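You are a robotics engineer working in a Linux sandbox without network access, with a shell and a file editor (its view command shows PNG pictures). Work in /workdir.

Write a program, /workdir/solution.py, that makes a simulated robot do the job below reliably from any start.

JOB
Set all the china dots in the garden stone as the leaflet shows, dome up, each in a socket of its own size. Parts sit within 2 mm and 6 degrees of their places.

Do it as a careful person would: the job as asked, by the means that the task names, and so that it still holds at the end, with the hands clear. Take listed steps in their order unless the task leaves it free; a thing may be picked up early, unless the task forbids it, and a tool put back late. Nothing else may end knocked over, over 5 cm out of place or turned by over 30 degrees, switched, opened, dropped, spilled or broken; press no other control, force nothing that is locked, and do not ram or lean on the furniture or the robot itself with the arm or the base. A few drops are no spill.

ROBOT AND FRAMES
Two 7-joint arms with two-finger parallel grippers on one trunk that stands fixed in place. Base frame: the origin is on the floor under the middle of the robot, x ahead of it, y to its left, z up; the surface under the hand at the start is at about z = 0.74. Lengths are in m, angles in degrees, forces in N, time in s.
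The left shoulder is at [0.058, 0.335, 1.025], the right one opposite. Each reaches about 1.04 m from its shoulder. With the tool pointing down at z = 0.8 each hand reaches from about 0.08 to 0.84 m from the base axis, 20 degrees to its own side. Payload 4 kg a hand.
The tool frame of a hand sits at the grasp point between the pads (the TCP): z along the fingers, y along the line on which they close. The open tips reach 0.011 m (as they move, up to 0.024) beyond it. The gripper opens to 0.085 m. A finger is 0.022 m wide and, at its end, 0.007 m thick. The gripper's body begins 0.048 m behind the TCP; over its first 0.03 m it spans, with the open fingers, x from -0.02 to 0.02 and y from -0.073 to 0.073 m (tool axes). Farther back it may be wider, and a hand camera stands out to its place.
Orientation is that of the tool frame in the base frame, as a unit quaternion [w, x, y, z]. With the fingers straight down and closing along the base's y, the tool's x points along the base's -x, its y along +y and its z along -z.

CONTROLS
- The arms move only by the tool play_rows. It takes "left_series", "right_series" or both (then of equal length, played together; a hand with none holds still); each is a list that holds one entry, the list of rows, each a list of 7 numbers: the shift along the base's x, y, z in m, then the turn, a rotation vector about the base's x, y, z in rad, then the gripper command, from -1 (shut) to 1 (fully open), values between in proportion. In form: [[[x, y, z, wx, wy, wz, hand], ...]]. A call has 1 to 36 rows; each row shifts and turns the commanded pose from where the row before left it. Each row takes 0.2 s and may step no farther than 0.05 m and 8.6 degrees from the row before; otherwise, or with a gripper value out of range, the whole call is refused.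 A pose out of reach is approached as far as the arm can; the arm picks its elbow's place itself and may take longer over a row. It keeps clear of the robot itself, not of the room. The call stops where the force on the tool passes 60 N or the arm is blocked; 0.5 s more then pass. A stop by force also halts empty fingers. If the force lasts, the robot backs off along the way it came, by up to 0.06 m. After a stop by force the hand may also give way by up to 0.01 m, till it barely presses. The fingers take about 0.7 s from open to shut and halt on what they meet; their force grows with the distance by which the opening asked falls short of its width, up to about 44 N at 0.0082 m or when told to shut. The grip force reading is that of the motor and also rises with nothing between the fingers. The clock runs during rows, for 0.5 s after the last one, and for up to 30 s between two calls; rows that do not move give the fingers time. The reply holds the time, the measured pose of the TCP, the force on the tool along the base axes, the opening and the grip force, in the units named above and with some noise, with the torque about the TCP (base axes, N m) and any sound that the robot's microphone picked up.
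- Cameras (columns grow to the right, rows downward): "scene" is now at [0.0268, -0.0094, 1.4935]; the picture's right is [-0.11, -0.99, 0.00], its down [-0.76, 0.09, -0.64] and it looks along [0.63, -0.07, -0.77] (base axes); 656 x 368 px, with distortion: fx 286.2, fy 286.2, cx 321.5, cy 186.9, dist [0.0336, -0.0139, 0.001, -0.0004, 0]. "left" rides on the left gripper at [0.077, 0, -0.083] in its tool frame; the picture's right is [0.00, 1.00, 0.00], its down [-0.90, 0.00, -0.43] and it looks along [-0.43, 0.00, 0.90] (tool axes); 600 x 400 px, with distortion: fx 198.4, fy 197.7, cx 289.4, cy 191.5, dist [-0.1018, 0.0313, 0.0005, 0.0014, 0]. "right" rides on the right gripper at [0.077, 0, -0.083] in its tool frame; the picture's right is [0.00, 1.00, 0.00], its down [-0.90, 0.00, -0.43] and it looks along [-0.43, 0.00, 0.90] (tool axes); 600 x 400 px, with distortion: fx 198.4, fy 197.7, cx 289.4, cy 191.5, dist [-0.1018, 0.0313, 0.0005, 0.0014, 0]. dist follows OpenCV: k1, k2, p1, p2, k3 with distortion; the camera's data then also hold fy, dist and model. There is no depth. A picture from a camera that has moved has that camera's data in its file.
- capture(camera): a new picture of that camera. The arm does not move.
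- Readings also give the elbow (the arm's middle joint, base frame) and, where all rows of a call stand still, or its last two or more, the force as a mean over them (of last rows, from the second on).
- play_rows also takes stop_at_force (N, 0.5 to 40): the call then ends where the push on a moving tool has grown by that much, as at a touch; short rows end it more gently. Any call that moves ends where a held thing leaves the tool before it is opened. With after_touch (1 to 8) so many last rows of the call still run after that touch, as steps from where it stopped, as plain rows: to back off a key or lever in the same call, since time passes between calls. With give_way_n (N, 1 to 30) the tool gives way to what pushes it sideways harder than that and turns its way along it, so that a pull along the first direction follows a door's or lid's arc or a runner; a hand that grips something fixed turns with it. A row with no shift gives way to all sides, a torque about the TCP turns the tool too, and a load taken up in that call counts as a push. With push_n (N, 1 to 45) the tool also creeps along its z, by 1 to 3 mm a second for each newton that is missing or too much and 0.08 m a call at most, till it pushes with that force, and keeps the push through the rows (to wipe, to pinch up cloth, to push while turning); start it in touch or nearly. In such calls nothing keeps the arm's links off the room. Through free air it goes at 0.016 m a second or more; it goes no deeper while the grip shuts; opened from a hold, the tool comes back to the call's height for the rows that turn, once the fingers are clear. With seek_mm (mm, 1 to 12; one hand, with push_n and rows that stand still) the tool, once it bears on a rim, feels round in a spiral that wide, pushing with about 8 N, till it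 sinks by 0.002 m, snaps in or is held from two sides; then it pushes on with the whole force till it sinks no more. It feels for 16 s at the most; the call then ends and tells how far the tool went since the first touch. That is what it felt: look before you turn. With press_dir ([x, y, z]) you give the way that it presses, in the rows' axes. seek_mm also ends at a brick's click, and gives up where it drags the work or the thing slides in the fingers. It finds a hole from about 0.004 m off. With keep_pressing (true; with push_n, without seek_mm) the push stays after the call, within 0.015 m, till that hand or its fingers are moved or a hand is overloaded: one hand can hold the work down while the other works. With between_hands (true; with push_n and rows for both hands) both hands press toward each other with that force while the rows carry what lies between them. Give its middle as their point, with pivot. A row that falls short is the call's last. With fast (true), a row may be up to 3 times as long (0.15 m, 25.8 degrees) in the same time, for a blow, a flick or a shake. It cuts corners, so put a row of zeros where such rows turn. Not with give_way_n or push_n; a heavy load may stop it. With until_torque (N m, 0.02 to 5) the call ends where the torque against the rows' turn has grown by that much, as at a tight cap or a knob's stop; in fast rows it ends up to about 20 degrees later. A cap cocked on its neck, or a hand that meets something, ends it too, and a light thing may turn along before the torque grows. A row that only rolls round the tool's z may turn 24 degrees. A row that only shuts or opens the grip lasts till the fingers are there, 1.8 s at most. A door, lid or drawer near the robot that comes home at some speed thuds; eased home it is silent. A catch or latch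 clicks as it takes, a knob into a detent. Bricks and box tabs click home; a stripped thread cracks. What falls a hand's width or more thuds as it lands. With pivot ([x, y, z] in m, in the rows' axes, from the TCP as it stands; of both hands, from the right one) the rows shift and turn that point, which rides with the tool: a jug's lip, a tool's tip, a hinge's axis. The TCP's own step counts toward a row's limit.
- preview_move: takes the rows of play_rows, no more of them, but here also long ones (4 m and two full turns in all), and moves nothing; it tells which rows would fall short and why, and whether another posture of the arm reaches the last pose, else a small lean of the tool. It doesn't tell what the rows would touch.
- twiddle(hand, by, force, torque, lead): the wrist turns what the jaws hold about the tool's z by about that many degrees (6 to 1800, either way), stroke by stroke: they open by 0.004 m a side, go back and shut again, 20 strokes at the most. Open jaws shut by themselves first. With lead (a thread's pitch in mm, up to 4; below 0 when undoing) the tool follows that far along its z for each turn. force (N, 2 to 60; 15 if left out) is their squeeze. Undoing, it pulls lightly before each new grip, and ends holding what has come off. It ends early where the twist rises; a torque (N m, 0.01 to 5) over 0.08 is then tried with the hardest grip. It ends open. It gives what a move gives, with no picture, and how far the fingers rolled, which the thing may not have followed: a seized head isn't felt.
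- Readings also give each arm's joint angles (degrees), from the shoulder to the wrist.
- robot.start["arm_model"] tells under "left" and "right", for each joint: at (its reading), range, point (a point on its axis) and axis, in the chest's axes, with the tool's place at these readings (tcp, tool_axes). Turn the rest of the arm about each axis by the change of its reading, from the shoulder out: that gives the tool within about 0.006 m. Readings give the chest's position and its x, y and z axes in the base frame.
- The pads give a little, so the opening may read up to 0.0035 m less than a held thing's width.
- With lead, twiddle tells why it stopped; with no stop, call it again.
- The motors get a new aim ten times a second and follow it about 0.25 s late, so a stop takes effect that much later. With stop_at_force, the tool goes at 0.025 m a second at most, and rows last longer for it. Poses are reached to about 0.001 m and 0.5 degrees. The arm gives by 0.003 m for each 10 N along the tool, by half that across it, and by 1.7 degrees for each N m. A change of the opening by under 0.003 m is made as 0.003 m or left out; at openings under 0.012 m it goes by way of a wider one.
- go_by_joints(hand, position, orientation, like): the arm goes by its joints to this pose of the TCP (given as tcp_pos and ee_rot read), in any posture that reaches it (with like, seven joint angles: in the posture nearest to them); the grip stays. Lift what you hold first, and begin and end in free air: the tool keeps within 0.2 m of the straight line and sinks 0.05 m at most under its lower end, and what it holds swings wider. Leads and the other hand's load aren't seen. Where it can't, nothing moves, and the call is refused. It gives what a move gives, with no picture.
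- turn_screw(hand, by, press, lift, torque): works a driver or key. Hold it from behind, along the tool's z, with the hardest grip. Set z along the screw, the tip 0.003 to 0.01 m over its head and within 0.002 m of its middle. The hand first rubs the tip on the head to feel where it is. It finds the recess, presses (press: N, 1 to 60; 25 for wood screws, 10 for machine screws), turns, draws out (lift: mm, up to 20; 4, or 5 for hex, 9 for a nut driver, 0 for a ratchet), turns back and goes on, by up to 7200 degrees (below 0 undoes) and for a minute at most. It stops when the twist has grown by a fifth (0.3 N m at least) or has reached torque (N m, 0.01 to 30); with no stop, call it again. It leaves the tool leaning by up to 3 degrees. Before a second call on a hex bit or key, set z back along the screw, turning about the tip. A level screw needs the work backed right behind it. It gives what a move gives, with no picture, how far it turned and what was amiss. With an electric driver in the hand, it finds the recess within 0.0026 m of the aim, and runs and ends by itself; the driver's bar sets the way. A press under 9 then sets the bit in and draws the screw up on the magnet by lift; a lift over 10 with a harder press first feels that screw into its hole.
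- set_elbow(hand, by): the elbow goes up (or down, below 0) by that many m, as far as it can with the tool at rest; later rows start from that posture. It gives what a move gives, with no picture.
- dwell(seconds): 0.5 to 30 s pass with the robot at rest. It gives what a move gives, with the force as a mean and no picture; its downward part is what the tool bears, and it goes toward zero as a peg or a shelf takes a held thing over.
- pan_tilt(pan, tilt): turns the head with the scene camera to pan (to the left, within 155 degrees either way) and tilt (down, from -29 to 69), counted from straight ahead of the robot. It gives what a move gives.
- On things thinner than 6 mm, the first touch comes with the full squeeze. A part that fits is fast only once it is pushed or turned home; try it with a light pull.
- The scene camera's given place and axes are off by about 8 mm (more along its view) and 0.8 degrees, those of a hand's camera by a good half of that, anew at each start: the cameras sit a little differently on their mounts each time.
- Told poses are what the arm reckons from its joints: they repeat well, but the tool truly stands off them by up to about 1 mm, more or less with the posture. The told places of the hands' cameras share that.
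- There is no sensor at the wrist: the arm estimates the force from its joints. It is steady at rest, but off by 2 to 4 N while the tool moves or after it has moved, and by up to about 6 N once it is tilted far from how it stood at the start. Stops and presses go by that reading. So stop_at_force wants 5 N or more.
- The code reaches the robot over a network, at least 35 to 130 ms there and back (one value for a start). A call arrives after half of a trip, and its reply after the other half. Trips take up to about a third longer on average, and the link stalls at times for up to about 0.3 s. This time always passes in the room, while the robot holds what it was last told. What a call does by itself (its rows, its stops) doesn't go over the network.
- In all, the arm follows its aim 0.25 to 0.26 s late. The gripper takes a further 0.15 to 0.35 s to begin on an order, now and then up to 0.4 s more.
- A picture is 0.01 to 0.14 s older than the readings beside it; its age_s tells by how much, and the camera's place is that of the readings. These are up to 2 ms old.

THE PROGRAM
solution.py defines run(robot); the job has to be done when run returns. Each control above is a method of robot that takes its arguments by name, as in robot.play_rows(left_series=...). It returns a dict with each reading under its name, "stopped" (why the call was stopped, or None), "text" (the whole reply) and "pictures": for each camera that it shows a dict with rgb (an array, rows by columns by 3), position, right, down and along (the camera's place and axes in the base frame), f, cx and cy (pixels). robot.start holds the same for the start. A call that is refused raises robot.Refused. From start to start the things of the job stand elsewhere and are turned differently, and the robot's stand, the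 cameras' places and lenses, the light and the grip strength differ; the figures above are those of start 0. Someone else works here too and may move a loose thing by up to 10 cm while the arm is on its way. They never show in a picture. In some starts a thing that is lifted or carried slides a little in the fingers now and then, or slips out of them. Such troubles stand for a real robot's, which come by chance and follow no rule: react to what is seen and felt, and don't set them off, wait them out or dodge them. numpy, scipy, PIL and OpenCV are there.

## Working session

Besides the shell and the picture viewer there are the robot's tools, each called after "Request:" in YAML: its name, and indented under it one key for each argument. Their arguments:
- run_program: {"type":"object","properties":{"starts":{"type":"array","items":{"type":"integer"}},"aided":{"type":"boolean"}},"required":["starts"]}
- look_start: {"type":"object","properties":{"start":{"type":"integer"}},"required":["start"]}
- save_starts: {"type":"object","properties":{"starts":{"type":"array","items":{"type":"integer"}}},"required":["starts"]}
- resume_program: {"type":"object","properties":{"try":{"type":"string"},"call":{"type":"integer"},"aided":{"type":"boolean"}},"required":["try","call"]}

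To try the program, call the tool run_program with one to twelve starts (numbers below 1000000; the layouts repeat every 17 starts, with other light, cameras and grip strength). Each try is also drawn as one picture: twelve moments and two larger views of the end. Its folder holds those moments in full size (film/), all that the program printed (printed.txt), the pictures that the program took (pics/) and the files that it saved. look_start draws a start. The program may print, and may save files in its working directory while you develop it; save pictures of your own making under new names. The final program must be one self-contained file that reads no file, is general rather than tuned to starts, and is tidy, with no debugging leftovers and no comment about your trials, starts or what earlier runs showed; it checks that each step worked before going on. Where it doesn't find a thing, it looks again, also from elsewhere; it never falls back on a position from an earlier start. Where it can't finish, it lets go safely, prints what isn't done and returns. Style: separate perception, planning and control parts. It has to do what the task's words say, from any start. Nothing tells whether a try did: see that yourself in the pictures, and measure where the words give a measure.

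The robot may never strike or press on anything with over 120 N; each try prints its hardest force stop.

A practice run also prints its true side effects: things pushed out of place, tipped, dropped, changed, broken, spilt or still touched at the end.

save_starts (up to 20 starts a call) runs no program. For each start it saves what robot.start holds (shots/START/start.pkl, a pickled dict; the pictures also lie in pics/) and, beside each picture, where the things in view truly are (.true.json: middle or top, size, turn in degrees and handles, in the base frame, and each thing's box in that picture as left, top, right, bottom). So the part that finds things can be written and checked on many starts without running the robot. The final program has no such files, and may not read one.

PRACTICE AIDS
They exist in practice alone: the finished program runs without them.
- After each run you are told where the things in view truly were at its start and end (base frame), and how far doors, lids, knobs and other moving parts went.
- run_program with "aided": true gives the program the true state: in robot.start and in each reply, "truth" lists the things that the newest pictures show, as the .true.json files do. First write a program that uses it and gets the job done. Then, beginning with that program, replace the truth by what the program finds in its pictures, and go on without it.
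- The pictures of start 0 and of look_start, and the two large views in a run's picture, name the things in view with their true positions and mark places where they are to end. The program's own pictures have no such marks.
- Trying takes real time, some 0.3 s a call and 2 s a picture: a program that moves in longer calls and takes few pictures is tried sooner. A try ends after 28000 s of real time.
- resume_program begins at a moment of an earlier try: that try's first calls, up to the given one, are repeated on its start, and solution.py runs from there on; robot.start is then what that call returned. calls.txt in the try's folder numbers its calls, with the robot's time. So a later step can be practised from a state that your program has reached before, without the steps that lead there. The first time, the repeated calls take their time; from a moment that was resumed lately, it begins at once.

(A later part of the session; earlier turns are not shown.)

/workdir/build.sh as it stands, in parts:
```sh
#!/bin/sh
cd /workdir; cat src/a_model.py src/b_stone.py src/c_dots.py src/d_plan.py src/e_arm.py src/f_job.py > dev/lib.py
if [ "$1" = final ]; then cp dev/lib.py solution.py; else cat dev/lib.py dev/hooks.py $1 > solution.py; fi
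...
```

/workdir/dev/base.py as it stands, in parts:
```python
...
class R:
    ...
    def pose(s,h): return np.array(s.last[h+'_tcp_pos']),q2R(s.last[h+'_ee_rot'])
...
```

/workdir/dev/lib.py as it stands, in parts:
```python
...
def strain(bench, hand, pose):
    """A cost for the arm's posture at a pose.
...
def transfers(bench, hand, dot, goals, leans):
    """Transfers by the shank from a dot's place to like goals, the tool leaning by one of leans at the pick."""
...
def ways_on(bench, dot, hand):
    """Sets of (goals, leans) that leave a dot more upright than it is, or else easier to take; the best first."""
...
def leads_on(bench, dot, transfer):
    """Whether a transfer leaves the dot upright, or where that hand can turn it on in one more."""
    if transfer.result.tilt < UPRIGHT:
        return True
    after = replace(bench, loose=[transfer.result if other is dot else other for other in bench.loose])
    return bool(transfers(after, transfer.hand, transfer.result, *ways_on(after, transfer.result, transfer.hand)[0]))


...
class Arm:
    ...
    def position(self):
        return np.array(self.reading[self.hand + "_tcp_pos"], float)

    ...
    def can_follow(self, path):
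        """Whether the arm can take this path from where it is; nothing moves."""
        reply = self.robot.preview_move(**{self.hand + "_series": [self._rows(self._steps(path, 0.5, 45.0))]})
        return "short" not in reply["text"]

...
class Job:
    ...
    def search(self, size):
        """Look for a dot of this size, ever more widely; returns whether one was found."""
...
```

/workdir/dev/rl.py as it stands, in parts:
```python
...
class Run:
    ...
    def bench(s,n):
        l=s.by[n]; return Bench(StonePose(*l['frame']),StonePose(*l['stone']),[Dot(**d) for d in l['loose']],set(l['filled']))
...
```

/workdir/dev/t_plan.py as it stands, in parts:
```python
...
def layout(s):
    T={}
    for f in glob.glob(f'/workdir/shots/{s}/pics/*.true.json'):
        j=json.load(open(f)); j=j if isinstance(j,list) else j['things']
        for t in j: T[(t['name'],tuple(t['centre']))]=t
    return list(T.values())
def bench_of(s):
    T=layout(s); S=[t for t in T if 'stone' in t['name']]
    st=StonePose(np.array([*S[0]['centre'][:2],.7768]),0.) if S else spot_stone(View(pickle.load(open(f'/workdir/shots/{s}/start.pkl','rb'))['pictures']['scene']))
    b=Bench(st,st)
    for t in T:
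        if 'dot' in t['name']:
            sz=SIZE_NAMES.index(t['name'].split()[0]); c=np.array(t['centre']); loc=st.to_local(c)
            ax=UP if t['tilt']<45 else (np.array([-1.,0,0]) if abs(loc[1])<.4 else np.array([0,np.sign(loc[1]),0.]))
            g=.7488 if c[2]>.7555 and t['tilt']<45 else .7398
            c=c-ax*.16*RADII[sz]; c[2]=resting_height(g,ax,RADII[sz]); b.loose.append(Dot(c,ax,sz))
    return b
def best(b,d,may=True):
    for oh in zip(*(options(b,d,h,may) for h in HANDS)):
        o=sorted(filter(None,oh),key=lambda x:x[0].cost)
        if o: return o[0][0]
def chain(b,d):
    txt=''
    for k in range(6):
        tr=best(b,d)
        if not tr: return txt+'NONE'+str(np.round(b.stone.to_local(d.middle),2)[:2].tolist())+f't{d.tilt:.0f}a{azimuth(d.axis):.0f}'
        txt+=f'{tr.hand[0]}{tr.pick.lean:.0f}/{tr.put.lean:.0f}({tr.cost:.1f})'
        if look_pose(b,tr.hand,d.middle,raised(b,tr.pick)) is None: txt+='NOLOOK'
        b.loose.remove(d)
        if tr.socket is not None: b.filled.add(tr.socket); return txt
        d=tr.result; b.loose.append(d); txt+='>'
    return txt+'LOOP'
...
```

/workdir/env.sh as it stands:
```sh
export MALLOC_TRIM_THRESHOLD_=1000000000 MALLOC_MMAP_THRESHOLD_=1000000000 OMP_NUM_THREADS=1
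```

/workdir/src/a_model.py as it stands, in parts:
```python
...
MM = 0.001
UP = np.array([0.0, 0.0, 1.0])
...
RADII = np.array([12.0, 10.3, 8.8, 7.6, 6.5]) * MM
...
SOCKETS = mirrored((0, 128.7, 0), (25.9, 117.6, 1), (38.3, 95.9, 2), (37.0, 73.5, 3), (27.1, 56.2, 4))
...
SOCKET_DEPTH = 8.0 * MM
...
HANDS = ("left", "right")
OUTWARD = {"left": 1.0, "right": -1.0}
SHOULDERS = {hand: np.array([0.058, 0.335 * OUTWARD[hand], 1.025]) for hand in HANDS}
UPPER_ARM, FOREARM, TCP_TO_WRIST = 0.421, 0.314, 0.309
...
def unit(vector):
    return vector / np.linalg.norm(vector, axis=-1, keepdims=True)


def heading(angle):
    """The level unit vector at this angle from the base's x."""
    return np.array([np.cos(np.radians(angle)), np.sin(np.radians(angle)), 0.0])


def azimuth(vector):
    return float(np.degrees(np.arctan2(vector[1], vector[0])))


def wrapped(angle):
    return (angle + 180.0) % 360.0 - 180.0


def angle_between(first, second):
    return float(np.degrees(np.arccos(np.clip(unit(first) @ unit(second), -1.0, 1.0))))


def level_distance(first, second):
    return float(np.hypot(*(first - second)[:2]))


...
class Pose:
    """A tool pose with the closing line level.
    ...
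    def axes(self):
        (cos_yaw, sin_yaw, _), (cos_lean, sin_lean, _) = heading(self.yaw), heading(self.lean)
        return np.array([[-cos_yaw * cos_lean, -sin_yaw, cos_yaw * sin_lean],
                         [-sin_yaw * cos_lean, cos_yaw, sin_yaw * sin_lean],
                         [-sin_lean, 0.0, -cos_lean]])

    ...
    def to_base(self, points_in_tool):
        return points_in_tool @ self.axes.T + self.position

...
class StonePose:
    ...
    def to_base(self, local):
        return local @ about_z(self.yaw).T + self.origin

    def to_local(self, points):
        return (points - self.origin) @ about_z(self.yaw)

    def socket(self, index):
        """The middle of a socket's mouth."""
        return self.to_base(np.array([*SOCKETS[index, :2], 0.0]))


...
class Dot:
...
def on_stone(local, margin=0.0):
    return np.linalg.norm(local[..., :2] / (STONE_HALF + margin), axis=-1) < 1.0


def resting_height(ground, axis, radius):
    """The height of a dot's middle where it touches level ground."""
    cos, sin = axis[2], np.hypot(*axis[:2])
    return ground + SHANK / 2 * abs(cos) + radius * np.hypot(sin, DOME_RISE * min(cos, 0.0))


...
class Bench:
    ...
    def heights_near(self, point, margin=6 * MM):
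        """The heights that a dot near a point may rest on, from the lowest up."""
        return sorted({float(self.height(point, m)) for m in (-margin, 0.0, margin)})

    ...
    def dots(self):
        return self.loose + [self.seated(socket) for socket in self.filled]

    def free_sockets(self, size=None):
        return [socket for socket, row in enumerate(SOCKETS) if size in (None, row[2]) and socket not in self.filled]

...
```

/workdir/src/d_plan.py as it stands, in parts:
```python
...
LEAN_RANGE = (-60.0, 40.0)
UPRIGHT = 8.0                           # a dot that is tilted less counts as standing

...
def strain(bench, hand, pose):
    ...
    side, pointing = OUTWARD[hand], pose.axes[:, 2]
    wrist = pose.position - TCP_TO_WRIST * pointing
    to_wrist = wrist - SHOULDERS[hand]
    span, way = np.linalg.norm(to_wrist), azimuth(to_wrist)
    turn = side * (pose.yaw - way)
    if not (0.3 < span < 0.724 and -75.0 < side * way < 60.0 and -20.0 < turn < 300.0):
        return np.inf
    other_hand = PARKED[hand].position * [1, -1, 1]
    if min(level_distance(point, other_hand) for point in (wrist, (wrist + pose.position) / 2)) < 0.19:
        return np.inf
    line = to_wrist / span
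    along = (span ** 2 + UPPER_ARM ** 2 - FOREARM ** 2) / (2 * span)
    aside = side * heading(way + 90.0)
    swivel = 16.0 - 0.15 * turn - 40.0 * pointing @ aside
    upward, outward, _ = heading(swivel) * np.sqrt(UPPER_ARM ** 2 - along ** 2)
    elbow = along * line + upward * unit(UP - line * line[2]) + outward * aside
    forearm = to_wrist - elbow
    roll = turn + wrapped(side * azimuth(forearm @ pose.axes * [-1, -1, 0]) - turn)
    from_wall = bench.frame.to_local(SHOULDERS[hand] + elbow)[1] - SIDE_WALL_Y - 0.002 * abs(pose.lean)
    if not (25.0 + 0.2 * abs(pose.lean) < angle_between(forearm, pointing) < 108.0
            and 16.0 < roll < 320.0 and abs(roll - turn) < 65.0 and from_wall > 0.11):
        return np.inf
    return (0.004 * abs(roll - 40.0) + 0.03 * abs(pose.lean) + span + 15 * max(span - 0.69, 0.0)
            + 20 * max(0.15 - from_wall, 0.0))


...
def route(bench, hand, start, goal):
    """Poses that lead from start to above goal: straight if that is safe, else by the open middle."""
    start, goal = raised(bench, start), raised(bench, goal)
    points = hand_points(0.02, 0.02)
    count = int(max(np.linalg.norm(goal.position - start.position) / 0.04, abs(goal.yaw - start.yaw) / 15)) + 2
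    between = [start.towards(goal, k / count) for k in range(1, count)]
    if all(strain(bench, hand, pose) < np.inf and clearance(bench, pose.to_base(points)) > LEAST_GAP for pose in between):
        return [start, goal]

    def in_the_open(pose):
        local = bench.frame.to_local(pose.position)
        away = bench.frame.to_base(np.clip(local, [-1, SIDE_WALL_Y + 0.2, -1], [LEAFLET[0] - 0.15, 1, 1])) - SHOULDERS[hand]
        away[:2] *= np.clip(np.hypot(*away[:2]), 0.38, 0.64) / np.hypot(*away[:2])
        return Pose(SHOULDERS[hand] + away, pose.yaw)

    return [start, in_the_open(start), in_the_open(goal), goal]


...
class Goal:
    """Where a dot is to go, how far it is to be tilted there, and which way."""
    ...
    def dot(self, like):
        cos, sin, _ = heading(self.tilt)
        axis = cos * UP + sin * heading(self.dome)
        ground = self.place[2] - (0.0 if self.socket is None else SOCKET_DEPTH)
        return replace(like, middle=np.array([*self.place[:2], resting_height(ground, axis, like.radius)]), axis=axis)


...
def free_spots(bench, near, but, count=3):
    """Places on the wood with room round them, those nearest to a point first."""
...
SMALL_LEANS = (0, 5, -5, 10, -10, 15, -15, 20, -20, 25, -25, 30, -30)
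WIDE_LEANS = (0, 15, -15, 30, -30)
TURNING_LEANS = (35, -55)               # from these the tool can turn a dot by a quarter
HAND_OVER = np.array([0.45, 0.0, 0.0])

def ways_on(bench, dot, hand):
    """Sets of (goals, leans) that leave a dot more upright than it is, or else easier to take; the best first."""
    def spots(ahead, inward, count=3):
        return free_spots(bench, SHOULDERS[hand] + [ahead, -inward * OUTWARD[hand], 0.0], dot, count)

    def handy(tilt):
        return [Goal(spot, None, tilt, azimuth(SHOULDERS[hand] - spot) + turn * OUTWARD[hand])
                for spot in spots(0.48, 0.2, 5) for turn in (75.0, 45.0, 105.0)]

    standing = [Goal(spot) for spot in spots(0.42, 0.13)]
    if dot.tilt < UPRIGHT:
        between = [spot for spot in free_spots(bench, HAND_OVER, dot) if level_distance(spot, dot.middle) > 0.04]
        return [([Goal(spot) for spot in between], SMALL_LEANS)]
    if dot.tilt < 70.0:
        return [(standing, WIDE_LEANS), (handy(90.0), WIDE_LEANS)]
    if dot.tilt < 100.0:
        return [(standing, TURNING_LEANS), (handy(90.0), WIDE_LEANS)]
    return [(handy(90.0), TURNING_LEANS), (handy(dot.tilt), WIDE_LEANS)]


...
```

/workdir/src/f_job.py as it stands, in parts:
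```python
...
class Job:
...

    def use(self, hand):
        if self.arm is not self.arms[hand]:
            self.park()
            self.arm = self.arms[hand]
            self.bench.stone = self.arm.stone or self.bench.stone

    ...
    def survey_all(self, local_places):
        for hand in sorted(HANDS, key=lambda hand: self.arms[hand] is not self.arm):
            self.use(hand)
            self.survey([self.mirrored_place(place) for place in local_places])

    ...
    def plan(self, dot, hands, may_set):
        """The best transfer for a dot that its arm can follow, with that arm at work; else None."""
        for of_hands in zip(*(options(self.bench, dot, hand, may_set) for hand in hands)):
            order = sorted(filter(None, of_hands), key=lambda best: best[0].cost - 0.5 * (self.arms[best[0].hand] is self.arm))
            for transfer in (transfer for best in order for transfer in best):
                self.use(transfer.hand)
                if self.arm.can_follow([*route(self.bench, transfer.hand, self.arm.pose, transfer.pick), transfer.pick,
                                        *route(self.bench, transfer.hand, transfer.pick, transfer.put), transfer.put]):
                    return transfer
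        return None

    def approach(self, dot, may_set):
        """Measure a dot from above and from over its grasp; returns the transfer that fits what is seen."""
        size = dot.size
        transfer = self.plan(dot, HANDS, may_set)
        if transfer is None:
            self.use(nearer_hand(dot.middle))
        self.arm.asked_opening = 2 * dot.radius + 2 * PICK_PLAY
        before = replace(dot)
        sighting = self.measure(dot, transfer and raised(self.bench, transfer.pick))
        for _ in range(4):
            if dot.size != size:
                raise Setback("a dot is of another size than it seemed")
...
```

```bash
cd /workdir && . ./env.sh && cat > /tmp/t1.py <<'EOF'
import sys; sys.path.insert(0,'/workdir/dev')
from t_plan import *
b=bench_of(9); d=[d for d in b.loose if d.tilt>45][0]
for h in HANDS:
    goals,leans=ways_on(b,d,h)[1]
    f=sorted(transfers(b,h,d,goals,leans),key=lambda t:t.cost); print(h,len(f))
    for t in f[:30:3]: print(np.round(t.pick.position,2),round(t.pick.yaw),t.pick.lean,np.round(t.put.position,2),round(t.put.yaw),round(t.cost,1),leads_on(b,d,t))
# strain map
for h in HANDS:
  for lean in (35,-55,0):
    print(h,lean,'rows: (x,y) cols: turn from the way to the dot',*range(-15,300,15))
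    for x,y in ((.42,.2),(.42,.35),(.5,.15),(.5,.25),(.5,.35),(.58,.25),(.58,.35),(.65,.28),(.65,.4)):
        p=np.array([x,y*OUTWARD[h],.765]); w=azimuth(p-SHOULDERS[h])
        print((x,y),' '.join('  . ' if s==np.inf else f'{s:4.1f}' for s in (strain(b,h,Pose(p,w+t*OUTWARD[h],lean)) for t in range(-15,300,15))))
EOF
python3 /tmp/t1.py
```

```text
left 0
right 0
left 35 rows: (x,y) cols: turn from the way to the dot -15 0 15 30 45 60 75 90 105 120 135 150 165 180 195 210 225 240 255 270 285
(0.42, 0.2)   .    .    .    .    .    .    .   1.8  1.9  1.9  2.0  2.1  2.1  2.1  2.2  2.2  2.2  2.2  2.2  2.1  2.1
(0.42, 0.35)   .    .    .    .    .    .    .   1.8  1.9  1.9  2.0  2.0  2.1  2.1  2.1  2.2  2.2  2.2  2.1  2.1  2.0
(0.5, 0.15)   .    .    .    .    .    .   1.8  1.9  1.9  2.0  2.1  2.1  2.2  2.2  2.3  2.3  2.3  2.3  2.3  2.3  2.2
(0.5, 0.25)   .    .    .    .    .    .    .   1.9  1.9  2.0  2.1  2.1  2.2  2.2  2.2  2.3  2.3  2.3  2.3  2.2  2.2
(0.5, 0.35)   .    .    .    .    .    .    .   1.9  1.9  2.0  2.0  2.1  2.2  2.2  2.2  2.3  2.3  2.3  2.3  2.2  2.2
(0.58, 0.25)   .    .    .    .    .    .   1.9  1.9  2.0  2.1  2.1  2.2  2.4  2.5  2.5  2.4  2.4  2.4  2.4  2.4  2.3
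(0.58, 0.35)   .    .    .    .    .    .   1.8  1.9  2.0  2.0  2.1  2.2  2.3  2.4  2.4  2.4  2.4  2.4  2.4  2.3  2.3
(0.65, 0.28)   .    .    .    .    .   1.8  1.9  2.0  2.0  2.3   .    .    .    .    .    .    .   2.6  2.5  2.4  2.4
(0.65, 0.4)   .    .    .    .    .   1.8  1.9  2.0  2.0  2.3   .    .    .    .    .    .    .   2.7  2.5  2.4  2.4
left -55 rows: (x,y) cols: turn from the way to the dot -15 0 15 30 45 60 75 90 105 120 135 150 165 180 195 210 225 240 255 270 285
(0.42, 0.2)   .    .   2.4  2.3  2.3  2.2  2.2  2.1   .    .    .    .    .    .    .    .    .    .    .    .    . 
(0.42, 0.35)   .    .   2.4  2.3  2.2  2.2  2.2  2.1   .    .    .    .    .    .    .    .    .    .    .    .    . 
(0.5, 0.15)   .    .    .    .   2.3  2.3  2.3  2.3  2.2   .    .    .    .    .    .    .    .    .   3.1  3.2   . 
(0.5, 0.25)   .    .    .    .   2.3  2.3  2.3  2.2  2.1   .    .    .    .    .    .    .    .    .   3.1  3.2   . 
(0.5, 0.35)   .    .    .   2.4  2.3  2.3  2.3  2.2  2.1   .    .    .    .    .    .    .    .    .    .   3.2   . 
(0.58, 0.25)   .    .    .    .    .   2.5  2.4  2.3  2.2   .    .    .    .    .    .    .    .    .   3.1  3.2   . 
(0.58, 0.35)   .    .    .    .    .   2.4  2.3  2.3  2.2   .    .    .    .    .    .    .    .    .   3.1  3.2   . 
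(0.65, 0.28)   .    .    .    .    .    .   2.7  2.4  2.3   .    .    .    .    .    .    .    .    .   3.2  3.3   . 
(0.65, 0.4)   .    .    .    .    .    .   2.7  2.4  2.3   .    .    .    .    .    .    .    .    .   3.2  3.3   . 
left 0 rows: (x,y) cols: turn from the way to the dot -15 0 15 30 45 60 75 90 105 120 135 150 165 180 195 210 225 240 255 270 285
(0.42, 0.2)  0.5  0.4  0.4  0.4  0.5  0.5  0.6   .    .    .    .   0.8  0.8  0.9  0.9  0.9  1.0  1.0  1.1  1.1  1.2
(0.42, 0.35)  0.4  0.4  0.4   .    .    .    .    .    .    .    .    .    .    .   0.9  0.9  0.9  1.0  1.0  1.1  1.1
(0.5, 0.15)   .   0.6  0.5  0.5  0.6  0.6  0.6  0.7  0.7  0.8  0.8  0.9  0.9  1.0  1.0  1.1  1.1  1.2  1.2  1.3  1.3
(0.5, 0.25)   .   0.5  0.5  0.5  0.5  0.6  0.6  0.7  0.7  0.8  0.8  0.9  0.9  0.9  1.0  1.0  1.1  1.1  1.2  1.2  1.3
(0.5, 0.35)   .   0.5  0.5  0.5  0.5  0.6  0.6  0.7  0.7  0.8  0.8  0.8  0.9  0.9  1.0  1.0  1.1  1.1  1.2  1.2  1.3
(0.58, 0.25)   .   0.6  0.6  0.5  0.6  0.6  0.7  0.7  0.8  0.8  0.9  0.9  1.0  1.0  1.1  1.1  1.2  1.2  1.3  1.3  1.4
(0.58, 0.35)   .   0.6  0.6  0.5  0.6  0.6  0.7  0.7  0.8  0.8  0.9  0.9  1.0  1.0  1.1  1.1  1.2  1.2  1.3  1.3  1.4
(0.65, 0.28)   .    .   0.7  0.6  0.6  0.7  0.8  0.8  0.9  0.9  1.0  1.0  1.1  1.1  1.2  1.2  1.3  1.3  1.4  1.4  1.5
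(0.65, 0.4)   .    .   0.7  0.6  0.6  0.7  0.8  0.8  0.9  0.9  1.0  1.0  1.1  1.1  1.2  1.2  1.3  1.3  1.4  1.4  1.5
right 35 rows: (x,y) cols: turn from the way to the dot -15 0 15 30 45 60 75 90 105 120 135 150 165 180 195 210 225 240 255 270 285
(0.42, 0.2)   .    .    .    .    .    .    .   1.8  1.9  1.9  2.0  2.1  2.1  2.1  2.2  2.2  2.2  2.2  2.2  2.1  2.1
(0.42, 0.35)   .    .    .    .    .    .    .   1.8  1.9  1.9  2.0  2.0  2.1  2.1  2.1  2.2  2.2  2.6   .    .    . 
(0.5, 0.15)   .    .    .    .    .    .   1.8  1.9  1.9  2.0  2.1  2.1  2.2  2.2  2.3  2.3  2.3  2.3  2.3  2.3  2.2
(0.5, 0.25)   .    .    .    .    .    .    .   1.9  1.9  2.0  2.1  2.1  2.2  2.2  2.2  2.3  2.3  2.3  2.3  2.2  2.2
(0.5, 0.35)   .    .    .    .    .    .    .   1.9  1.9  2.0  2.0  2.1  2.2  2.2  2.2  2.3  2.3  2.6  3.0   .    . 
(0.58, 0.25)   .    .    .    .    .    .   1.9  1.9  2.0  2.1  2.1  2.2  2.4  2.5  2.5  2.4  2.4  2.4  2.4  2.4  2.3
(0.58, 0.35)   .    .    .    .    .    .   1.8  1.9  2.0  2.0  2.1  2.2  2.3  2.4  2.4  2.4  2.4  2.7  3.0  3.1  3.0
(0.65, 0.28)   .    .    .    .    .   1.8  1.9  2.0  2.0  2.3   .    .    .    .    .    .    .   2.6  2.5  2.4  2.4
(0.65, 0.4)   .    .    .    .    .   1.8  1.9  2.0  2.0  2.3   .    .    .    .    .    .    .    .    .    .    . 
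right -55 rows: (x,y) cols: turn from the way to the dot -15 0 15 30 45 60 75 90 105 120 135 150 165 180 195 210 225 240 255 270 285
(0.42, 0.2)   .    .   2.4  2.3  2.9   .    .    .    .    .    .    .    .    .    .    .    .    .    .    .    . 
(0.42, 0.35)   .    .    .    .    .    .    .    .    .    .    .    .    .    .    .    .    .    .    .    .    . 
(0.5, 0.15)   .    .    .    .   2.3  2.8   .    .    .    .    .    .    .    .    .    .    .    .   3.1  3.2   . 
(0.5, 0.25)   .    .    .    .    .    .    .    .    .    .    .    .    .    .    .    .    .    .   3.1  3.2   . 
(0.5, 0.35)   .    .    .    .    .    .    .    .    .    .    .    .    .    .    .    .    .    .    .   3.2   . 
(0.58, 0.25)   .    .    .    .    .    .    .    .    .    .    .    .    .    .    .    .    .    .   3.1  3.2   . 
(0.58, 0.35)   .    .    .    .    .    .    .    .    .    .    .    .    .    .    .    .    .    .   3.1  3.2   . 
(0.65, 0.28)   .    .    .    .    .    .    .    .    .    .    .    .    .    .    .    .    .    .   3.2  3.3   . 
(0.65, 0.4)   .    .    .    .    .    .    .    .    .    .    .    .    .    .    .    .    .    .   3.2  3.3   . 
right 0 rows: (x,y) cols: turn from the way to the dot -15 0 15 30 45 60 75 90 105 120 135 150 165 180 195 210 225 240 255 270 285
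(0.42, 0.2)  0.5  0.4  0.4  0.4  0.5  0.5  0.6   .    .    .    .   0.8  0.8  0.9  0.9  0.9  1.0  1.0  1.1  1.1  1.2
(0.42, 0.35)  0.4  0.4  0.4   .    .    .    .    .    .    .    .    .    .    .   0.9  0.9  0.9  1.0  1.0  1.1  1.1
(0.5, 0.15)   .   0.6  0.5  0.5  0.6  0.6  0.6  0.7  0.7  0.8  0.8  0.9  0.9  1.0  1.0  1.1  1.1  1.2  1.2  1.3  1.3
(0.5, 0.25)   .   0.5  0.5  0.5  0.5  0.6  0.6  0.7  0.7  0.8  0.8  0.9  0.9  0.9  1.0  1.0  1.1  1.1  1.2  1.2  1.3
(0.5, 0.35)   .   0.5  0.5  0.5  0.5  0.6  0.6  0.7  0.7  0.8  0.8  0.8  0.9  0.9  1.0  1.0  1.1  1.1  1.2  1.2  1.3
(0.58, 0.25)   .   0.6  0.6  0.5  0.6  0.6  0.7  0.7  0.8  0.8  0.9  0.9  1.0  1.0  1.1  1.1  1.2  1.2  1.3  1.3  1.4
(0.58, 0.35)   .   0.6  0.6  0.5  0.6  0.6  0.7  0.7  0.8  0.8  0.9  0.9  1.0  1.0  1.1  1.1  1.2  1.2  1.3  1.3  1.4
(0.65, 0.28)   .    .   0.7  0.6  0.6  0.7  0.8  0.8  0.9  0.9  1.0  1.0  1.1  1.1  1.2  1.2  1.3  1.3  1.4  1.4  1.5
(0.65, 0.4)   .    .   0.7  0.6  0.6  0.7  0.8  0.8  0.9  0.9  1.0  1.0  1.1  1.1  1.2  1.2  1.3  1.3  1.4  1.4  1.5
```

```bash
cd /workdir && . ./env.sh && cat > dev/t_post.py <<'EOF'
import sys,re; sys.path.insert(0,'/workdir/dev')
from rl import *
def model(hand,pose):
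    side, pointing = OUTWARD[hand], pose.axes[:, 2]
    wrist = pose.position - TCP_TO_WRIST * pointing
    to_wrist = wrist - SHOULDERS[hand]
    span, way = np.linalg.norm(to_wrist), azimuth(to_wrist)
    turn = side * (pose.yaw - way)
    line = to_wrist / span
    along = (span ** 2 + UPPER_ARM ** 2 - FOREARM ** 2) / (2 * span)
    aside = side * heading(way + 90.0)
    swivel = 16.0 - 0.15 * turn - 40.0 * pointing @ aside
    upward, outward, _ = heading(swivel) * np.sqrt(UPPER_ARM ** 2 - along ** 2)
    elbow = along * line + upward * unit(UP - line * line[2]) + outward * aside
    forearm = to_wrist - elbow
    roll = turn + wrapped(side * azimuth(forearm @ pose.axes * [-1, -1, 0]) - turn)
    return span,turn,angle_between(forearm, pointing),roll,SHOULDERS[hand]+elbow
if __name__=='__main__':
  for f in sorted(glob.glob('/workdir/runs/*/trace.txt')):
    p=None
    for l in open(f):
        m=re.search(r'plan (\w+) pick (\[.*?\]) yaw (-?\d+) lean (-?\d+) put (\[.*?\]) yaw (-?\d+) lean (-?\d+)',l)
        if m: p=(m[1],Pose(np.array(eval(m[2]))*MM,float(m[3]),float(m[4])),Pose(np.array(eval(m[5]))*MM,float(m[6]),float(m[7])))
        m=re.search(r'grip .* J (\[.*?\]) elbow (\[.*?\])',l)
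        if m and p and abs(p[1].lean)>=30:
            s,t,a,r,e=model(p[0],p[1]); J=eval(m[1]); s2,t2,a2,r2,e2=model(p[0],p[2])
            print(f[14:25],p[0][0],np.round(p[1].position[:2],2),f'lean {p[1].lean:.0f} span {s:.2f} turn {t:.0f} J6 {a:.0f}/{J[5]:.0f} roll {r:.0f} J5 {J[4]:.0f} J7 {J[6]:.0f} elbow y {e[1]:.2f}/{eval(m[2])[1]/1e3:.2f} | put {np.round(p[2].position[:2],2)} turn {t2:.0f} J6 {a2:.0f} roll {r2:.0f} ey {e2[1]:.2f}')
EOF
python3 dev/t_post.py
```

```text
010_start17 r [ 0.64 -0.5 ] lean 35 span 0.59 turn 93 J6 50/54 roll 105 J5 34 J7 65 elbow y -0.25/-0.30 | put [ 0.44 -0.19] turn 71 J6 33 roll 43 ey -0.59
010_start17 l [ 0.5  -0.29] lean 35 span 0.65 turn 56 J6 41/46 roll 77 J5 52 J7 91 elbow y -0.03/-0.01 | put [0.47 0.23] turn 77 J6 29 roll 40 ey 0.62
010_start17 l [0.7  0.35] lean -55 span 0.69 turn 71 J6 78/80 roll 66 J5 -21 J7 116 elbow y 0.57/0.56 | put [0.51 0.24] turn 94 J6 29 roll 120 ey 0.07
010_start18 l [0.61 0.45] lean -55 span 0.64 turn 61 J6 75/78 roll 58 J5 -22 J7 127 elbow y 0.65/0.63 | put [0.42 0.24] turn 109 J6 30 roll 128 ey 0.05
010_start18 l [0.57 0.44] lean -55 span 0.63 turn 56 J6 76/79 roll 55 J5 -23 J7 133 elbow y 0.65/0.62 | put [0.42 0.23] turn 109 J6 30 roll 128 ey 0.05
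010_start21 r [0.45 0.29] lean 35 span 0.63 turn 61 J6 40/47 roll 83 J5 53 J7 84 elbow y 0.04/0.02 | put [ 0.48 -0.22] turn 34 J6 89 roll 40 ey -0.45
010_start22 r [ 0.53 -0.3 ] lean 35 span 0.30 turn 20 J6 33/-36 roll 168 J5 34 J7 117 elbow y -0.31/-0.11 | put [ 0.42 -0.19] turn 32 J6 83 roll 38 ey -0.43
010_start22 l [0.55 0.3 ] lean 35 span 0.32 turn 19 J6 30/-36 roll 164 J5 44 J7 106 elbow y 0.31/0.09 | put [0.46 0.22] turn 76 J6 29 roll 40 ey 0.62
010_start23 l [0.54 0.32] lean 35 span 0.31 turn 24 J6 31/-26 roll 169 J5 16 J7 134 elbow y 0.30/0.16 | put [0.41 0.22] turn 68 J6 32 roll 40 ey 0.62
010_start25 l [0.54 0.32] lean 35 span 0.31 turn 24 J6 31/-30 roll 169 J5 31 J7 117 elbow y 0.30/0.12 | put [0.49 0.22] turn 84 J6 26 roll 34 ey 0.61
010_start26 l [ 0.46 -0.2 ] lean 35 span 0.58 turn 67 J6 36/40 roll 93 J5 50 J7 75 elbow y -0.02/0.00 | put [0.46 0.17] turn 78 J6 30 roll 41 ey 0.57
010_start26 r [ 0.57 -0.23] lean 35 span 0.35 turn 22 J6 26/-26 roll 160 J5 38 J7 110 elbow y -0.27/-0.09 | put [ 0.44 -0.26] turn 20 J6 95 roll 29 ey -0.43
010_start28 l [0.63 0.36] lean 35 span 0.60 turn 105 J6 57/59 roll 112 J5 24 J7 62 elbow y 0.17/0.20 | put [0.41 0.26] turn 68 J6 30 roll 39 ey 0.65
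010_start28 r [ 0.54 -0.32] lean 35 span 0.31 turn 25 J6 30/38 roll 170 J5 135 J7 28 elbow y -0.30/-0.37 | put [ 0.43 -0.21] turn 35 J6 80 roll 40 ey -0.47
012_start36 l [0.57 0.22] lean -55 span 0.31 turn 218 J6 47/-49 roll 48 J5 -16 J7 -42 elbow y 0.00/0.02 | put [0.57 0.26] turn 191 J6 102 roll 187 ey 0.28
012_start36 l [0.54 0.26] lean 35 span 0.32 turn 24 J6 30/-37 roll 168 J5 45 J7 98 elbow y 0.27/0.04 | put [0.41 0.22] turn 69 J6 31 roll 40 ey 0.62
012_start37 r [0.56 0.16] lean 35 span 0.57 turn 46 J6 26/28 roll 84 J5 52 J7 90 elbow y -0.03/-0.04 | put [ 0.43 -0.29] turn 9 J6 100 roll 18 ey -0.39
012_start37 l [ 0.58 -0.3 ] lean -55 span 0.64 turn 131 J6 27/18 roll 73 J5 -6 J7 75 elbow y 0.15/0.21 | put [0.57 0.23] turn 191 J6 103 roll 187 ey 0.26
012_start37 l [0.54 0.23] lean 35 span 0.33 turn 24 J6 29/-35 roll 167 J5 45 J7 100 elbow y 0.25/0.04 | put [0.41 0.23] turn 68 J6 32 roll 40 ey 0.63
012_start37 l [0.62 0.3 ] lean -55 span 0.34 turn 207 J6 48/-57 roll 37 J5 27 J7 -104 elbow y 0.10/-0.04 | put [0.57 0.23] turn 191 J6 103 roll 187 ey 0.26
012_start37 l [0.54 0.23] lean 35 span 0.32 turn 22 J6 30/31 roll 166 J5 147 J7 14 elbow y 0.26/0.26 | put [0.41 0.23] turn 67 J6 32 roll 40 ey 0.63
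012_start37 l [0.5  0.29] lean 35 span 0.42 turn 96 J6 29/-35 roll 122 J5 135 J7 -51 elbow y 0.09/-0.03 | put [0.43 0.29] turn 9 J6 100 roll 18 ey 0.39
012_start37 l [0.55 0.3 ] lean 35 span 0.32 turn -1 J6 31/-32 roll 147 J5 29 J7 146 elbow y 0.41/0.23 | put [0.43 0.21] turn 8 J6 104 roll 18 ey 0.30
012_start37 r [0.4  0.21] lean 35 span 0.58 turn 79 J6 42/49 roll 98 J5 49 J7 66 elbow y 0.03/0.01 | put [ 0.36 -0.21] turn 53 J6 44 roll 43 ey -0.59
012_start41 l [0.61 0.34] lean -55 span 0.32 turn 207 J6 52/-56 roll 38 J5 -18 J7 -20 elbow y 0.11/0.19 | put [0.56 0.31] turn 191 J6 98 roll 186 ey 0.32
012_start41 l [0.53 0.31] lean 35 span 0.30 turn 24 J6 32/-29 roll 171 J5 16 J7 134 elbow y 0.29/0.16 | put [0.46 0.16] turn 78 J6 30 roll 41 ey 0.57
012_start41 l [ 0.36 -0.14] lean -55 span 0.34 turn 207 J6 50/-53 roll 37 J5 -16 J7 -26 elbow y -0.04/-0.03 | put [0.56 0.31] turn 191 J6 98 roll 186 ey 0.32
012_start41 l [0.53 0.31] lean 35 span 0.30 turn 25 J6 32/39 roll 171 J5 137 J7 24 elbow y 0.29/0.35 | put [0.46 0.17] turn 78 J6 30 roll 41 ey 0.57
012_start44 r [0.71 0.22] lean -55 span 0.66 turn 138 J6 25/16 roll 78 J5 -1 J7 65 elbow y -0.18/-0.25 | put [ 0.58 -0.28] turn 191 J6 103 roll 187 ey -0.30
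012_start44 r [ 0.55 -0.28] lean 35 span 0.33 turn 24 J6 29/33 roll 167 J5 139 J7 21 elbow y -0.28/-0.31 | put [ 0.43 -0.18] turn 57 J6 53 roll 49 ey -0.54
012_start44 r [0.52 0.25] lean -55 span 0.50 turn 195 J6 27/-41 roll 24 J5 34 J7 -99 elbow y 0.02/0.09 | put [ 0.58 -0.28] turn 191 J6 103 roll 187 ey -0.30
012_start44 r [ 0.55 -0.28] lean 35 span 0.33 turn 24 J6 29/30 roll 167 J5 145 J7 14 elbow y -0.28/-0.29 | put [ 0.43 -0.18] turn 57 J6 54 roll 49 ey -0.54
012_start44 r [ 0.42 -0.01] lean -55 span 0.31 turn 237 J6 32/87 roll 64 J5 126 J7 -171 elbow y 0.06/-0.08 | put [ 0.58 -0.28] turn 191 J6 103 roll 187 ey -0.30
012_start44 r [ 0.55 -0.28] lean 35 span 0.33 turn 22 J6 30/74 roll 166 J5 122 J7 62 elbow y -0.29/-0.53 | put [ 0.43 -0.18] turn 56 J6 54 roll 49 ey -0.54
012_start47 r [ 0.54 -0.24] lean -55 span 0.31 turn 236 J6 32/-33 roll 62 J5 -21 J7 -55 elbow y 0.04/0.03 | put [ 0.57 -0.27] turn 191 J6 101 roll 187 ey -0.29
012_start47 r [ 0.54 -0.27] lean 35 span 0.32 turn 24 J6 30/34 roll 169 J5 140 J7 21 elbow y -0.27/-0.31 | put [ 0.43 -0.22] turn 24 J6 92 roll 32 ey -0.40
012_start47 r [ 0.49 -0.31] lean -55 span 0.67 turn 18 J6 106/-113 roll 27 J5 145 J7 -2 elbow y -0.44/-0.31 | put [ 0.57 -0.27] turn 191 J6 101 roll 187 ey -0.29
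012_start47 r [ 0.54 -0.27] lean 35 span 0.32 turn 25 J6 30/31 roll 169 J5 144 J7 15 elbow y -0.27/-0.29 | put [ 0.43 -0.22] turn 35 J6 78 roll 40 ey -0.48
```

```bash
cd /workdir && python3 - <<'EOF'
def sub(path, old, new, count=1):
    s=open(path).read(); assert s.count(old)>=1, (path, old); open(path,'w').write(s.replace(old,new,count))
d='src/d_plan.py'
sub(d,"(wrist, (wrist + pose.position) / 2)) < 0.19:","(wrist, (wrist + pose.position) / 2)) < 0.17:")
sub(d,'''SIDE_WALL_Y - 0.002 * abs(pose.lean)
    if not (25.0 + 0.2 * abs(pose.lean) < angle_between(forearm, pointing) < 108.0
            and 16.0 < roll < 320.0 and abs(roll - turn) < 65.0 and from_wall > 0.11):
        return np.inf
    return (0.004 * abs(roll - 40.0) + 0.03 * abs(pose.lean) + span + 15 * max(span - 0.69, 0.0)
            + 20 * max(0.15 - from_wall, 0.0))
''','''SIDE_WALL_Y - 0.001 * abs(pose.lean)
    bend = angle_between(forearm, pointing)
    if not (25.0 < bend < 108.0 and 16.0 < roll < 320.0 and from_wall > 0.11):
        return np.inf
    flips_wrist = abs(roll - turn) > 65.0 or bend < -0.6 * pose.lean
    return (0.004 * abs(roll - 40.0) + 0.03 * abs(pose.lean) + span + 15 * max(span - 0.69, 0.0)
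            + 20 * max(0.15 - from_wall, 0.0) + 0.0005 * abs(pose.lean) * max(55.0 - bend, 0.0) + AWKWARD * flips_wrist)
''')
sub(d,'''UPRIGHT = 8.0 ''','''AWKWARD = 20.0                          # the cost of a posture that is a last resort
UPRIGHT = 8.0 ''')
sub(d,"strain(bench, hand, pose) < np.inf and clearance","strain(bench, hand, pose) < AWKWARD and clearance")
s=open(d).read(); i=s.index('def ways_on(')
s=s[:i]+'''def ways_on(bench, dot, hand, may_set):
    """Sets of (goals, leans) that bring a dot nearer to its socket, the most direct kind first."""
    def spots(ahead, inward, count):
        return free_spots(bench, SHOULDERS[hand] + [ahead, -inward * OUTWARD[hand], 0.0], dot, count)

    def handy(tilt):
        return [Goal(spot, None, tilt, azimuth(SHOULDERS[hand] - spot) + turn * OUTWARD[hand])
                for spot in spots(0.5, 0.1, 5) for turn in (100.0, 130.0, 235.0)]

    if dot.tilt < UPRIGHT:
        sockets = [Goal(bench.stone.socket(socket), socket) for socket in bench.free_sockets(dot.size) if may_set]
        between = [Goal(spot) for spot in free_spots(bench, HAND_OVER, dot) if level_distance(spot, dot.middle) > 0.04]
        return [(sockets, SMALL_LEANS), (between, SMALL_LEANS)]
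    if dot.tilt < 100.0:
        standing = [Goal(spot) for spot in spots(0.42, 0.13, 4)]
        return [(standing, TURNING_LEANS if dot.tilt > 70.0 else WIDE_LEANS), (handy(90.0), WIDE_LEANS)]
    return [(handy(90.0), TURNING_LEANS), (handy(dot.tilt), WIDE_LEANS)]


def leads_on(bench, dot, transfer):
    """Whether a transfer leaves the dot upright, or where the same hand can easily turn it on."""
    hand, result = transfer.hand, transfer.result
    after = replace(bench, loose=[result if other is dot else other for other in bench.loose])
    return result.tilt < UPRIGHT or any(
        onward.cost < AWKWARD for onward in transfers(after, hand, result, *ways_on(after, result, hand, False)[0]))


def options(bench, dot, hands, may_set):
    """The transfers that are worth a try, the best first; of two hands the first is preferred."""
    def best_four(hand, goals, leans):
        found = sorted(transfers(bench, hand, dot, goals, leans), key=lambda transfer: transfer.cost)
        return list(islice((transfer for transfer in found[:24] if leads_on(bench, dot, transfer)), 4))

    awkward = []
    for ways in zip(*(ways_on(bench, dot, hand, may_set) for hand in hands)):
        of_hands = filter(None, (best_four(hand, *way) for hand, way in zip(hands, ways)))
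        for found in sorted(of_hands, key=lambda found: found[0].cost + 0.5 * (found[0].hand != hands[0])):
            yield from (transfer for transfer in found if transfer.cost < AWKWARD)
            awkward += [transfer for transfer in found if transfer.cost >= AWKWARD]
    yield from awkward
'''
open(d,'w').write(s)
f='src/f_job.py'
s=open(f).read(); i=s.index("        for of_hands in zip("); j=s.index("    def approach(")
s=s[:i]+'''        for transfer in options(self.bench, dot, hands, may_set):
            self.use(transfer.hand)
            if self.arm.can_follow([*route(self.bench, transfer.hand, self.arm.pose, transfer.pick), transfer.pick,
                                    *route(self.bench, transfer.hand, transfer.pick, transfer.put), transfer.put]):
                return transfer
        return None

'''+s[j:]
s=s.replace("self.plan(dot, HANDS, may_set)","self.plan(dot, self.hands(), may_set)").replace("sorted(HANDS, key=lambda hand: self.arms[hand] is not self.arm):","self.hands():")
s=s.replace('''    def use(self, hand):''','''    def hands(self):
        """Both hands, the one at work first."""
        return sorted(HANDS, key=lambda hand: self.arms[hand] is not self.arm)

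    def use(self, hand):''')
open(f,'w').write(s)
t='dev/t_plan.py'
s=open(t).read(); i=s.index("    for oh in zip"); j=s.index("def chain")
s=s[:i]+"    return next(options(b,d,HANDS if d.middle[1]>0 else HANDS[::-1],may),None)\n"+s[j:]
s=s.replace("if abs(loc[1])<.4 else","if loc[0]<-.11 else")
s=s.replace("            c=c-ax*","            if t['tilt']>45 and loc[0]>-.11: c[1]+=np.sign(loc[1])*max(.405-abs(loc[1]),0)\n            c=c-ax*")
open(t,'w').write(s)
EOF
. ./env.sh; ./build.sh && python3 dev/t_plan.py 0 1 4 5 6 8 9 11 12 14 15
```

```text
0 28 16 r-15/-15(4.4)>r-55/35(5.3)>r0/0(2.7) l10/10(4.6) r0/0(1.9)>r-55/35(5.8)>r0/0(2.6) r20/20(5.9) l-55/35(6.5)>l0/0(2.9) l-10/-10(5.0) l-10/-10(5.0) l-5/-5(4.7)
1 34 16 l5/5(3.9) l-55/35(6.6)>l0/0(2.8) r5/5(4.7) l5/5(5.0) l-55/35(7.1)>l0/0(3.1) r10/10(5.2)
4 33 16 l0/0(1.7)>l35/-55(5.3)>l0/0(2.6)
5 34 16 r0/0(1.7)>r35/-55(6.8)>r0/0(2.9) l20/20(6.0) l30/30(7.0)>l35/-55(6.8)>l0/0(3.1) r10/10(5.4)
6 30 16 NONE[-0.15, 0.32]t90a180
8 38 16 l5/5(5.0) r5/5(4.3) r35/-55(7.2)>r0/0(4.2) r-5/-5(3.6)
9 34 16 l35/-55(6.5)>l0/0(4.4) r0/0(1.6)>r35/-55(6.7)>r0/0(2.9) l5/5(4.3)
11 39 16 l35/-55(5.4)>l0/0(2.5) r0/0(1.6)>r35/-55(6.7)>r0/0(2.8) l10/10(4.1) r-5/-5(3.4)
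12 34 16 l35/-55(5.5)>l0/0(2.6) l5/5(4.1) l10/10(4.6) r5/5(4.3) l-5/-5(4.2)
14 42 16 l5/5(4.0) r0/0(1.6)>r35/-55(6.7)>r0/0(2.7) r35/-55(7.2)>r0/0(4.1)
15 33 16 l-20/-20(5.4) l-55/35(6.9)>l0/0(3.2) r5/5(4.8)
```

```bash
cd /workdir && . ./env.sh && cat > /tmp/t1.py <<'EOF'
import sys; sys.path.insert(0,'/workdir/dev')
from t_plan import *
b=bench_of(6); print(b.stone); d=[d for d in b.loose if d.tilt>45][0]; print(d,[(o.size,np.round(o.middle-d.middle,3)) for o in b.loose if o is not d and level_distance(o.middle,d.middle)<.09])
print([t for t in layout(6) if t.get('tilt',0)>45])
for h in HANDS:
    goals,leans=ways_on(b,d,h,True)[1]
    f=sorted(transfers(b,h,d,goals,leans),key=lambda t:t.cost); print(h,len(f))
    for t in f[:30:3]: print(np.round(t.pick.position,2),round(t.pick.yaw),t.pick.lean,np.round(t.put.position,2),round(t.put.yaw),round(t.cost,1),leads_on(b,d,t))
EOF
python3 /tmp/t1.py; grep -h -A12 "advance.*tilt 90" runs/010_start23/trace.txt | grep "advance.*tilt 90\|plan\|fit" | cut -c1-200 | head -30
```

```text
StonePose(origin=array([0.584, 0.072, 0.777]), yaw=0.0)
Dot(middle=array([0.435216, 0.397   , 0.7474  ]), axis=array([-1.,  0.,  0.]), size=3, doubt=inf, failed=[], turns=0) [(1, array([ 0.062, -0.023,  0.011]))]
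[{'name': 'small china dot', 'centre': [0.434, 0.397, 0.747], 'size': [0.015, 0.015, 0.021], 'yaw': -91.0, 'tilt': 90, 'foot_top_z': [0.739, 0.756], 'box': [408, 94, 422, 108]}]
left 116
[0.43 0.4  0.77] 0 0 [0.5  0.29 0.78] 94 1.7 False
[0.43 0.4  0.77] 0 0 [0.5  0.29 0.78] 94 1.8 False
[0.43 0.4  0.77] 0 0 [0.56 0.37 0.78] 104 1.8 False
[0.43 0.4  0.77] 0 0 [0.5  0.29 0.78] 124 1.8 False
[0.43 0.4  0.77] 0 0 [0.6  0.33 0.78] 100 1.9 False
[0.43 0.4  0.77] 0 0 [0.5  0.29 0.78] 124 1.9 False
[0.43 0.4  0.77] 0 0 [0.57 0.37 0.78] 134 2.0 False
[0.43 0.4  0.77] 0 0 [0.56 0.37 0.78] 134 2.0 False
[0.44 0.4  0.77] 0 0 [0.6  0.33 0.78] 130 2.0 False
[0.44 0.4  0.77] 180 0 [0.42 0.23 0.77] 39 2.0 True
right 0
[262] == advance s3 [434.4, 397.2, 747.3] tilt 90 az -2 clock 352.5
[263]   plan left pick [450.0, 397.0, 768.0] yaw 178 lean 35 put [408.0, 279.0, 765.0] yaw 103 lean -55 socket None cost 7.8
[266]   plan left pick [435.0, 397.0, 766.0] yaw -1 lean 0 put [553.0, 319.0, 775.0] yaw 13 lean 0 socket None cost 1.4
[268]   fit s3 [435.2, 397.1, 747.7] tilt 90 az 179 [0.71 0.67]
[269]   plan left pick [435.0, 397.0, 766.0] yaw -1 lean 0 put [553.0, 319.0, 775.0] yaw 13 lean 0 socket None cost 1.4
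[278] == advance s3 [552.8, 318.7, 756.8] tilt 90 az -167 clock 377.9
[279]   plan left pick [538.0, 315.0, 777.0] yaw 13 lean 35 put [413.0, 219.0, 765.0] yaw 89 lean -55 socket None cost 6.7
[283]   fit s3 [552.7, 318.4, 756.6] tilt 90 az -167 [0.83 0.69]
[284]   plan left pick [538.0, 315.0, 777.0] yaw 13 lean 35 put [413.0, 219.0, 765.0] yaw 89 lean -55 socket None cost 6.7
[294]   plan left pick [410.0, 199.0, 774.0] yaw -11 lean 0 put [536.0, 130.0, 803.0] yaw 82 lean 0 socket 3 cost 3.0
[298]   fit s3 [412.5, 198.8, 749.5] tilt 0 az 74 [0.82 0.5 ]
[299]   plan left pick [410.0, 199.0, 774.0] yaw -11 lean 0 put [536.0, 130.0, 803.0] yaw 82 lean 0 socket 3 cost 3.0
[391] == advance s4 [621.2, -189.3, 754.6] tilt 90 az 76 clock 567.0
[394]   plan left pick [626.0, -171.0, 773.0] yaw 76 lean -55 put [406.0, 242.0, 767.0] yaw 68 lean 35 socket None cost 7.4
[399]   plan right pick [626.0, -194.0, 783.0] yaw -16 lean 0 put [551.0, 6.0, 803.0] yaw 30 lean 0 socket 4 cost 3.4
[403]   fit s4 [619.8, -192.8, 757.4] tilt 0 az 98 [0.88 0.68]
[404]   plan right pick [626.0, -194.0, 782.0] yaw -16 lean 0 put [551.0, 6.0, 802.0] yaw 30 lean 0 socket 4 cost 3.4
```

```bash
cd /workdir && python3 - <<'EOF'
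d='src/d_plan.py'
s=open(d).read(); i=s.index('def ways_on(')
s=s[:i]+'''def ways_on(bench, dot, hand, may_set):
    """Sets of (goals, leans) that bring a dot nearer to its socket, the most direct kind first."""
    def spots(ahead, inward, count):
        return free_spots(bench, SHOULDERS[hand] + [ahead, -inward * OUTWARD[hand], 0.0], dot, count)

    def handy(tilt):
        goals = (Goal(spot, None, tilt, azimuth(SHOULDERS[hand] - spot) + turn * OUTWARD[hand])
                 for spot in spots(0.48, 0.1, 8) for turn in (100.0, 130.0, 235.0))
        return list(islice((goal for goal in goals if can_turn_on(bench, dot, hand, goal)), 6))

    if dot.tilt < UPRIGHT:
        yield [Goal(bench.stone.socket(socket), socket) for socket in bench.free_sockets(dot.size) if may_set], SMALL_LEANS
        yield [Goal(spot) for spot in free_spots(bench, HAND_OVER, dot) if level_distance(spot, dot.middle) > 0.04], SMALL_LEANS
    elif dot.tilt < 100.0:
        yield [Goal(spot) for spot in spots(0.42, 0.13, 4)], TURNING_LEANS if dot.tilt > 70.0 else WIDE_LEANS
        yield handy(90.0), WIDE_LEANS
    else:
        yield handy(90.0), TURNING_LEANS
        yield handy(dot.tilt), WIDE_LEANS


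def can_turn_on(bench, dot, hand, goal):
    """Whether a hand could easily turn a dot more upright from a goal."""
    there = goal.dot(dot)
    after = replace(bench, loose=[there if other is dot else other for other in bench.loose])
    return any(onward.cost < AWKWARD for onward in transfers(after, hand, there, *next(ways_on(after, there, hand, False))))


def options(bench, dot, hands, may_set):
    """The transfers that are worth a try, the best first; of two hands the first is preferred."""
    awkward = []
    for ways in zip(*(ways_on(bench, dot, hand, may_set) for hand in hands)):
        of_hands = [sorted(transfers(bench, hand, dot, *way), key=lambda transfer: transfer.cost)[:4]
                    for hand, way in zip(hands, ways)]
        for found in sorted(filter(None, of_hands), key=lambda found: found[0].cost + 0.5 * (found[0].hand != hands[0])):
            yield from (transfer for transfer in found if transfer.cost < AWKWARD)
            awkward += [transfer for transfer in found if transfer.cost >= AWKWARD]
    yield from awkward
'''
open(d,'w').write(s)
EOF
cat > dev/t_rand.py <<'EOF'
import sys; sys.path.insert(0,'/workdir/dev')
from t_plan import *
def one(k,kind):
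    rng=np.random.default_rng(k); b=bench_of(k%17); size=int(rng.integers(5))
    b.loose=[d for d in b.loose if d.size>=size and d.tilt<45]; b.filled={s for s in range(18) if SOCKETS[s,2]<size}
    tilt={'lying':90,'inv':167,'sock':170,'stone':90,'up':0}[kind]; a=rng.uniform(0,360); ax=heading(a)*np.sin(np.radians(tilt))+UP*np.cos(np.radians(tilt))
    while True:
        loc=np.array([rng.uniform(-.25,.17),rng.uniform(-.5,.5),0]); p=b.stone.to_base(loc)
        if kind=='sock':
            p=b.stone.socket(rng.choice(b.free_sockets(size))); g=p[2]-SOCKET_DEPTH; break
        g=b.heights_near(p,.016)
        if len(g)==1 and (kind=='stone')==bool(on_stone(loc)) and all(level_distance(p,o.middle)>.04 for o in b.dots()): g=g[0]; break
    p[2]=resting_height(g,ax,RADII[size]); d=Dot(p,ax,size); b.loose.append(d); t=time.process_time(); c=chain(b,d)
    return k,size,np.round(b.stone.to_local(p)[:2],2),round(a),round(time.process_time()-t),c
if __name__=='__main__':
    with Pool(2) as p:
      for kind in sys.argv[2:]:
        r=p.starmap(one,[(k,kind) for k in range(int(sys.argv[1]))],1)
        print(kind,'steps',np.bincount([x[-1].count('>') for x in r]),'time',np.percentile([x[4] for x in r],[50,100]))
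        import re
        for x in r:
            if 'NO' in x[-1] or 'LOOP' in x[-1] or re.search(r'\([2-9]\d\.',x[-1]): print('  ',*x)
EOF
. ./env.sh; ./build.sh && python3 dev/t_plan.py 6 0 && time python3 dev/t_rand.py 40 up lying stone
```

```text
6 34 16 l0/0(2.0)>l-55/35(6.5)>l0/0(3.0)
0 28 16 r-15/-15(4.5)>r35/-55(5.2)>r0/0(2.7) l10/10(4.6) r0/0(1.9)>r-55/35(5.8)>r0/0(2.6) r20/20(5.9) l-55/35(6.5)>l0/0(2.9) l-10/-10(5.0) l-10/-10(5.0) l-5/-5(4.7)
up steps [40] time [3. 7.]
lying steps [ 2 14 24] time [5. 9.]
   4 3 [ 0.16 -0.42] 184 1 NONE[0.16, -0.42]t90a-176
   6 2 [-0.09 -0.13] 124 1 NONE[-0.09, -0.13]t90a124
stone steps [ 0 25 15] time [ 5. 10.]
real	5m24.559s
user	10m21.084s
sys	0m0.194s
```

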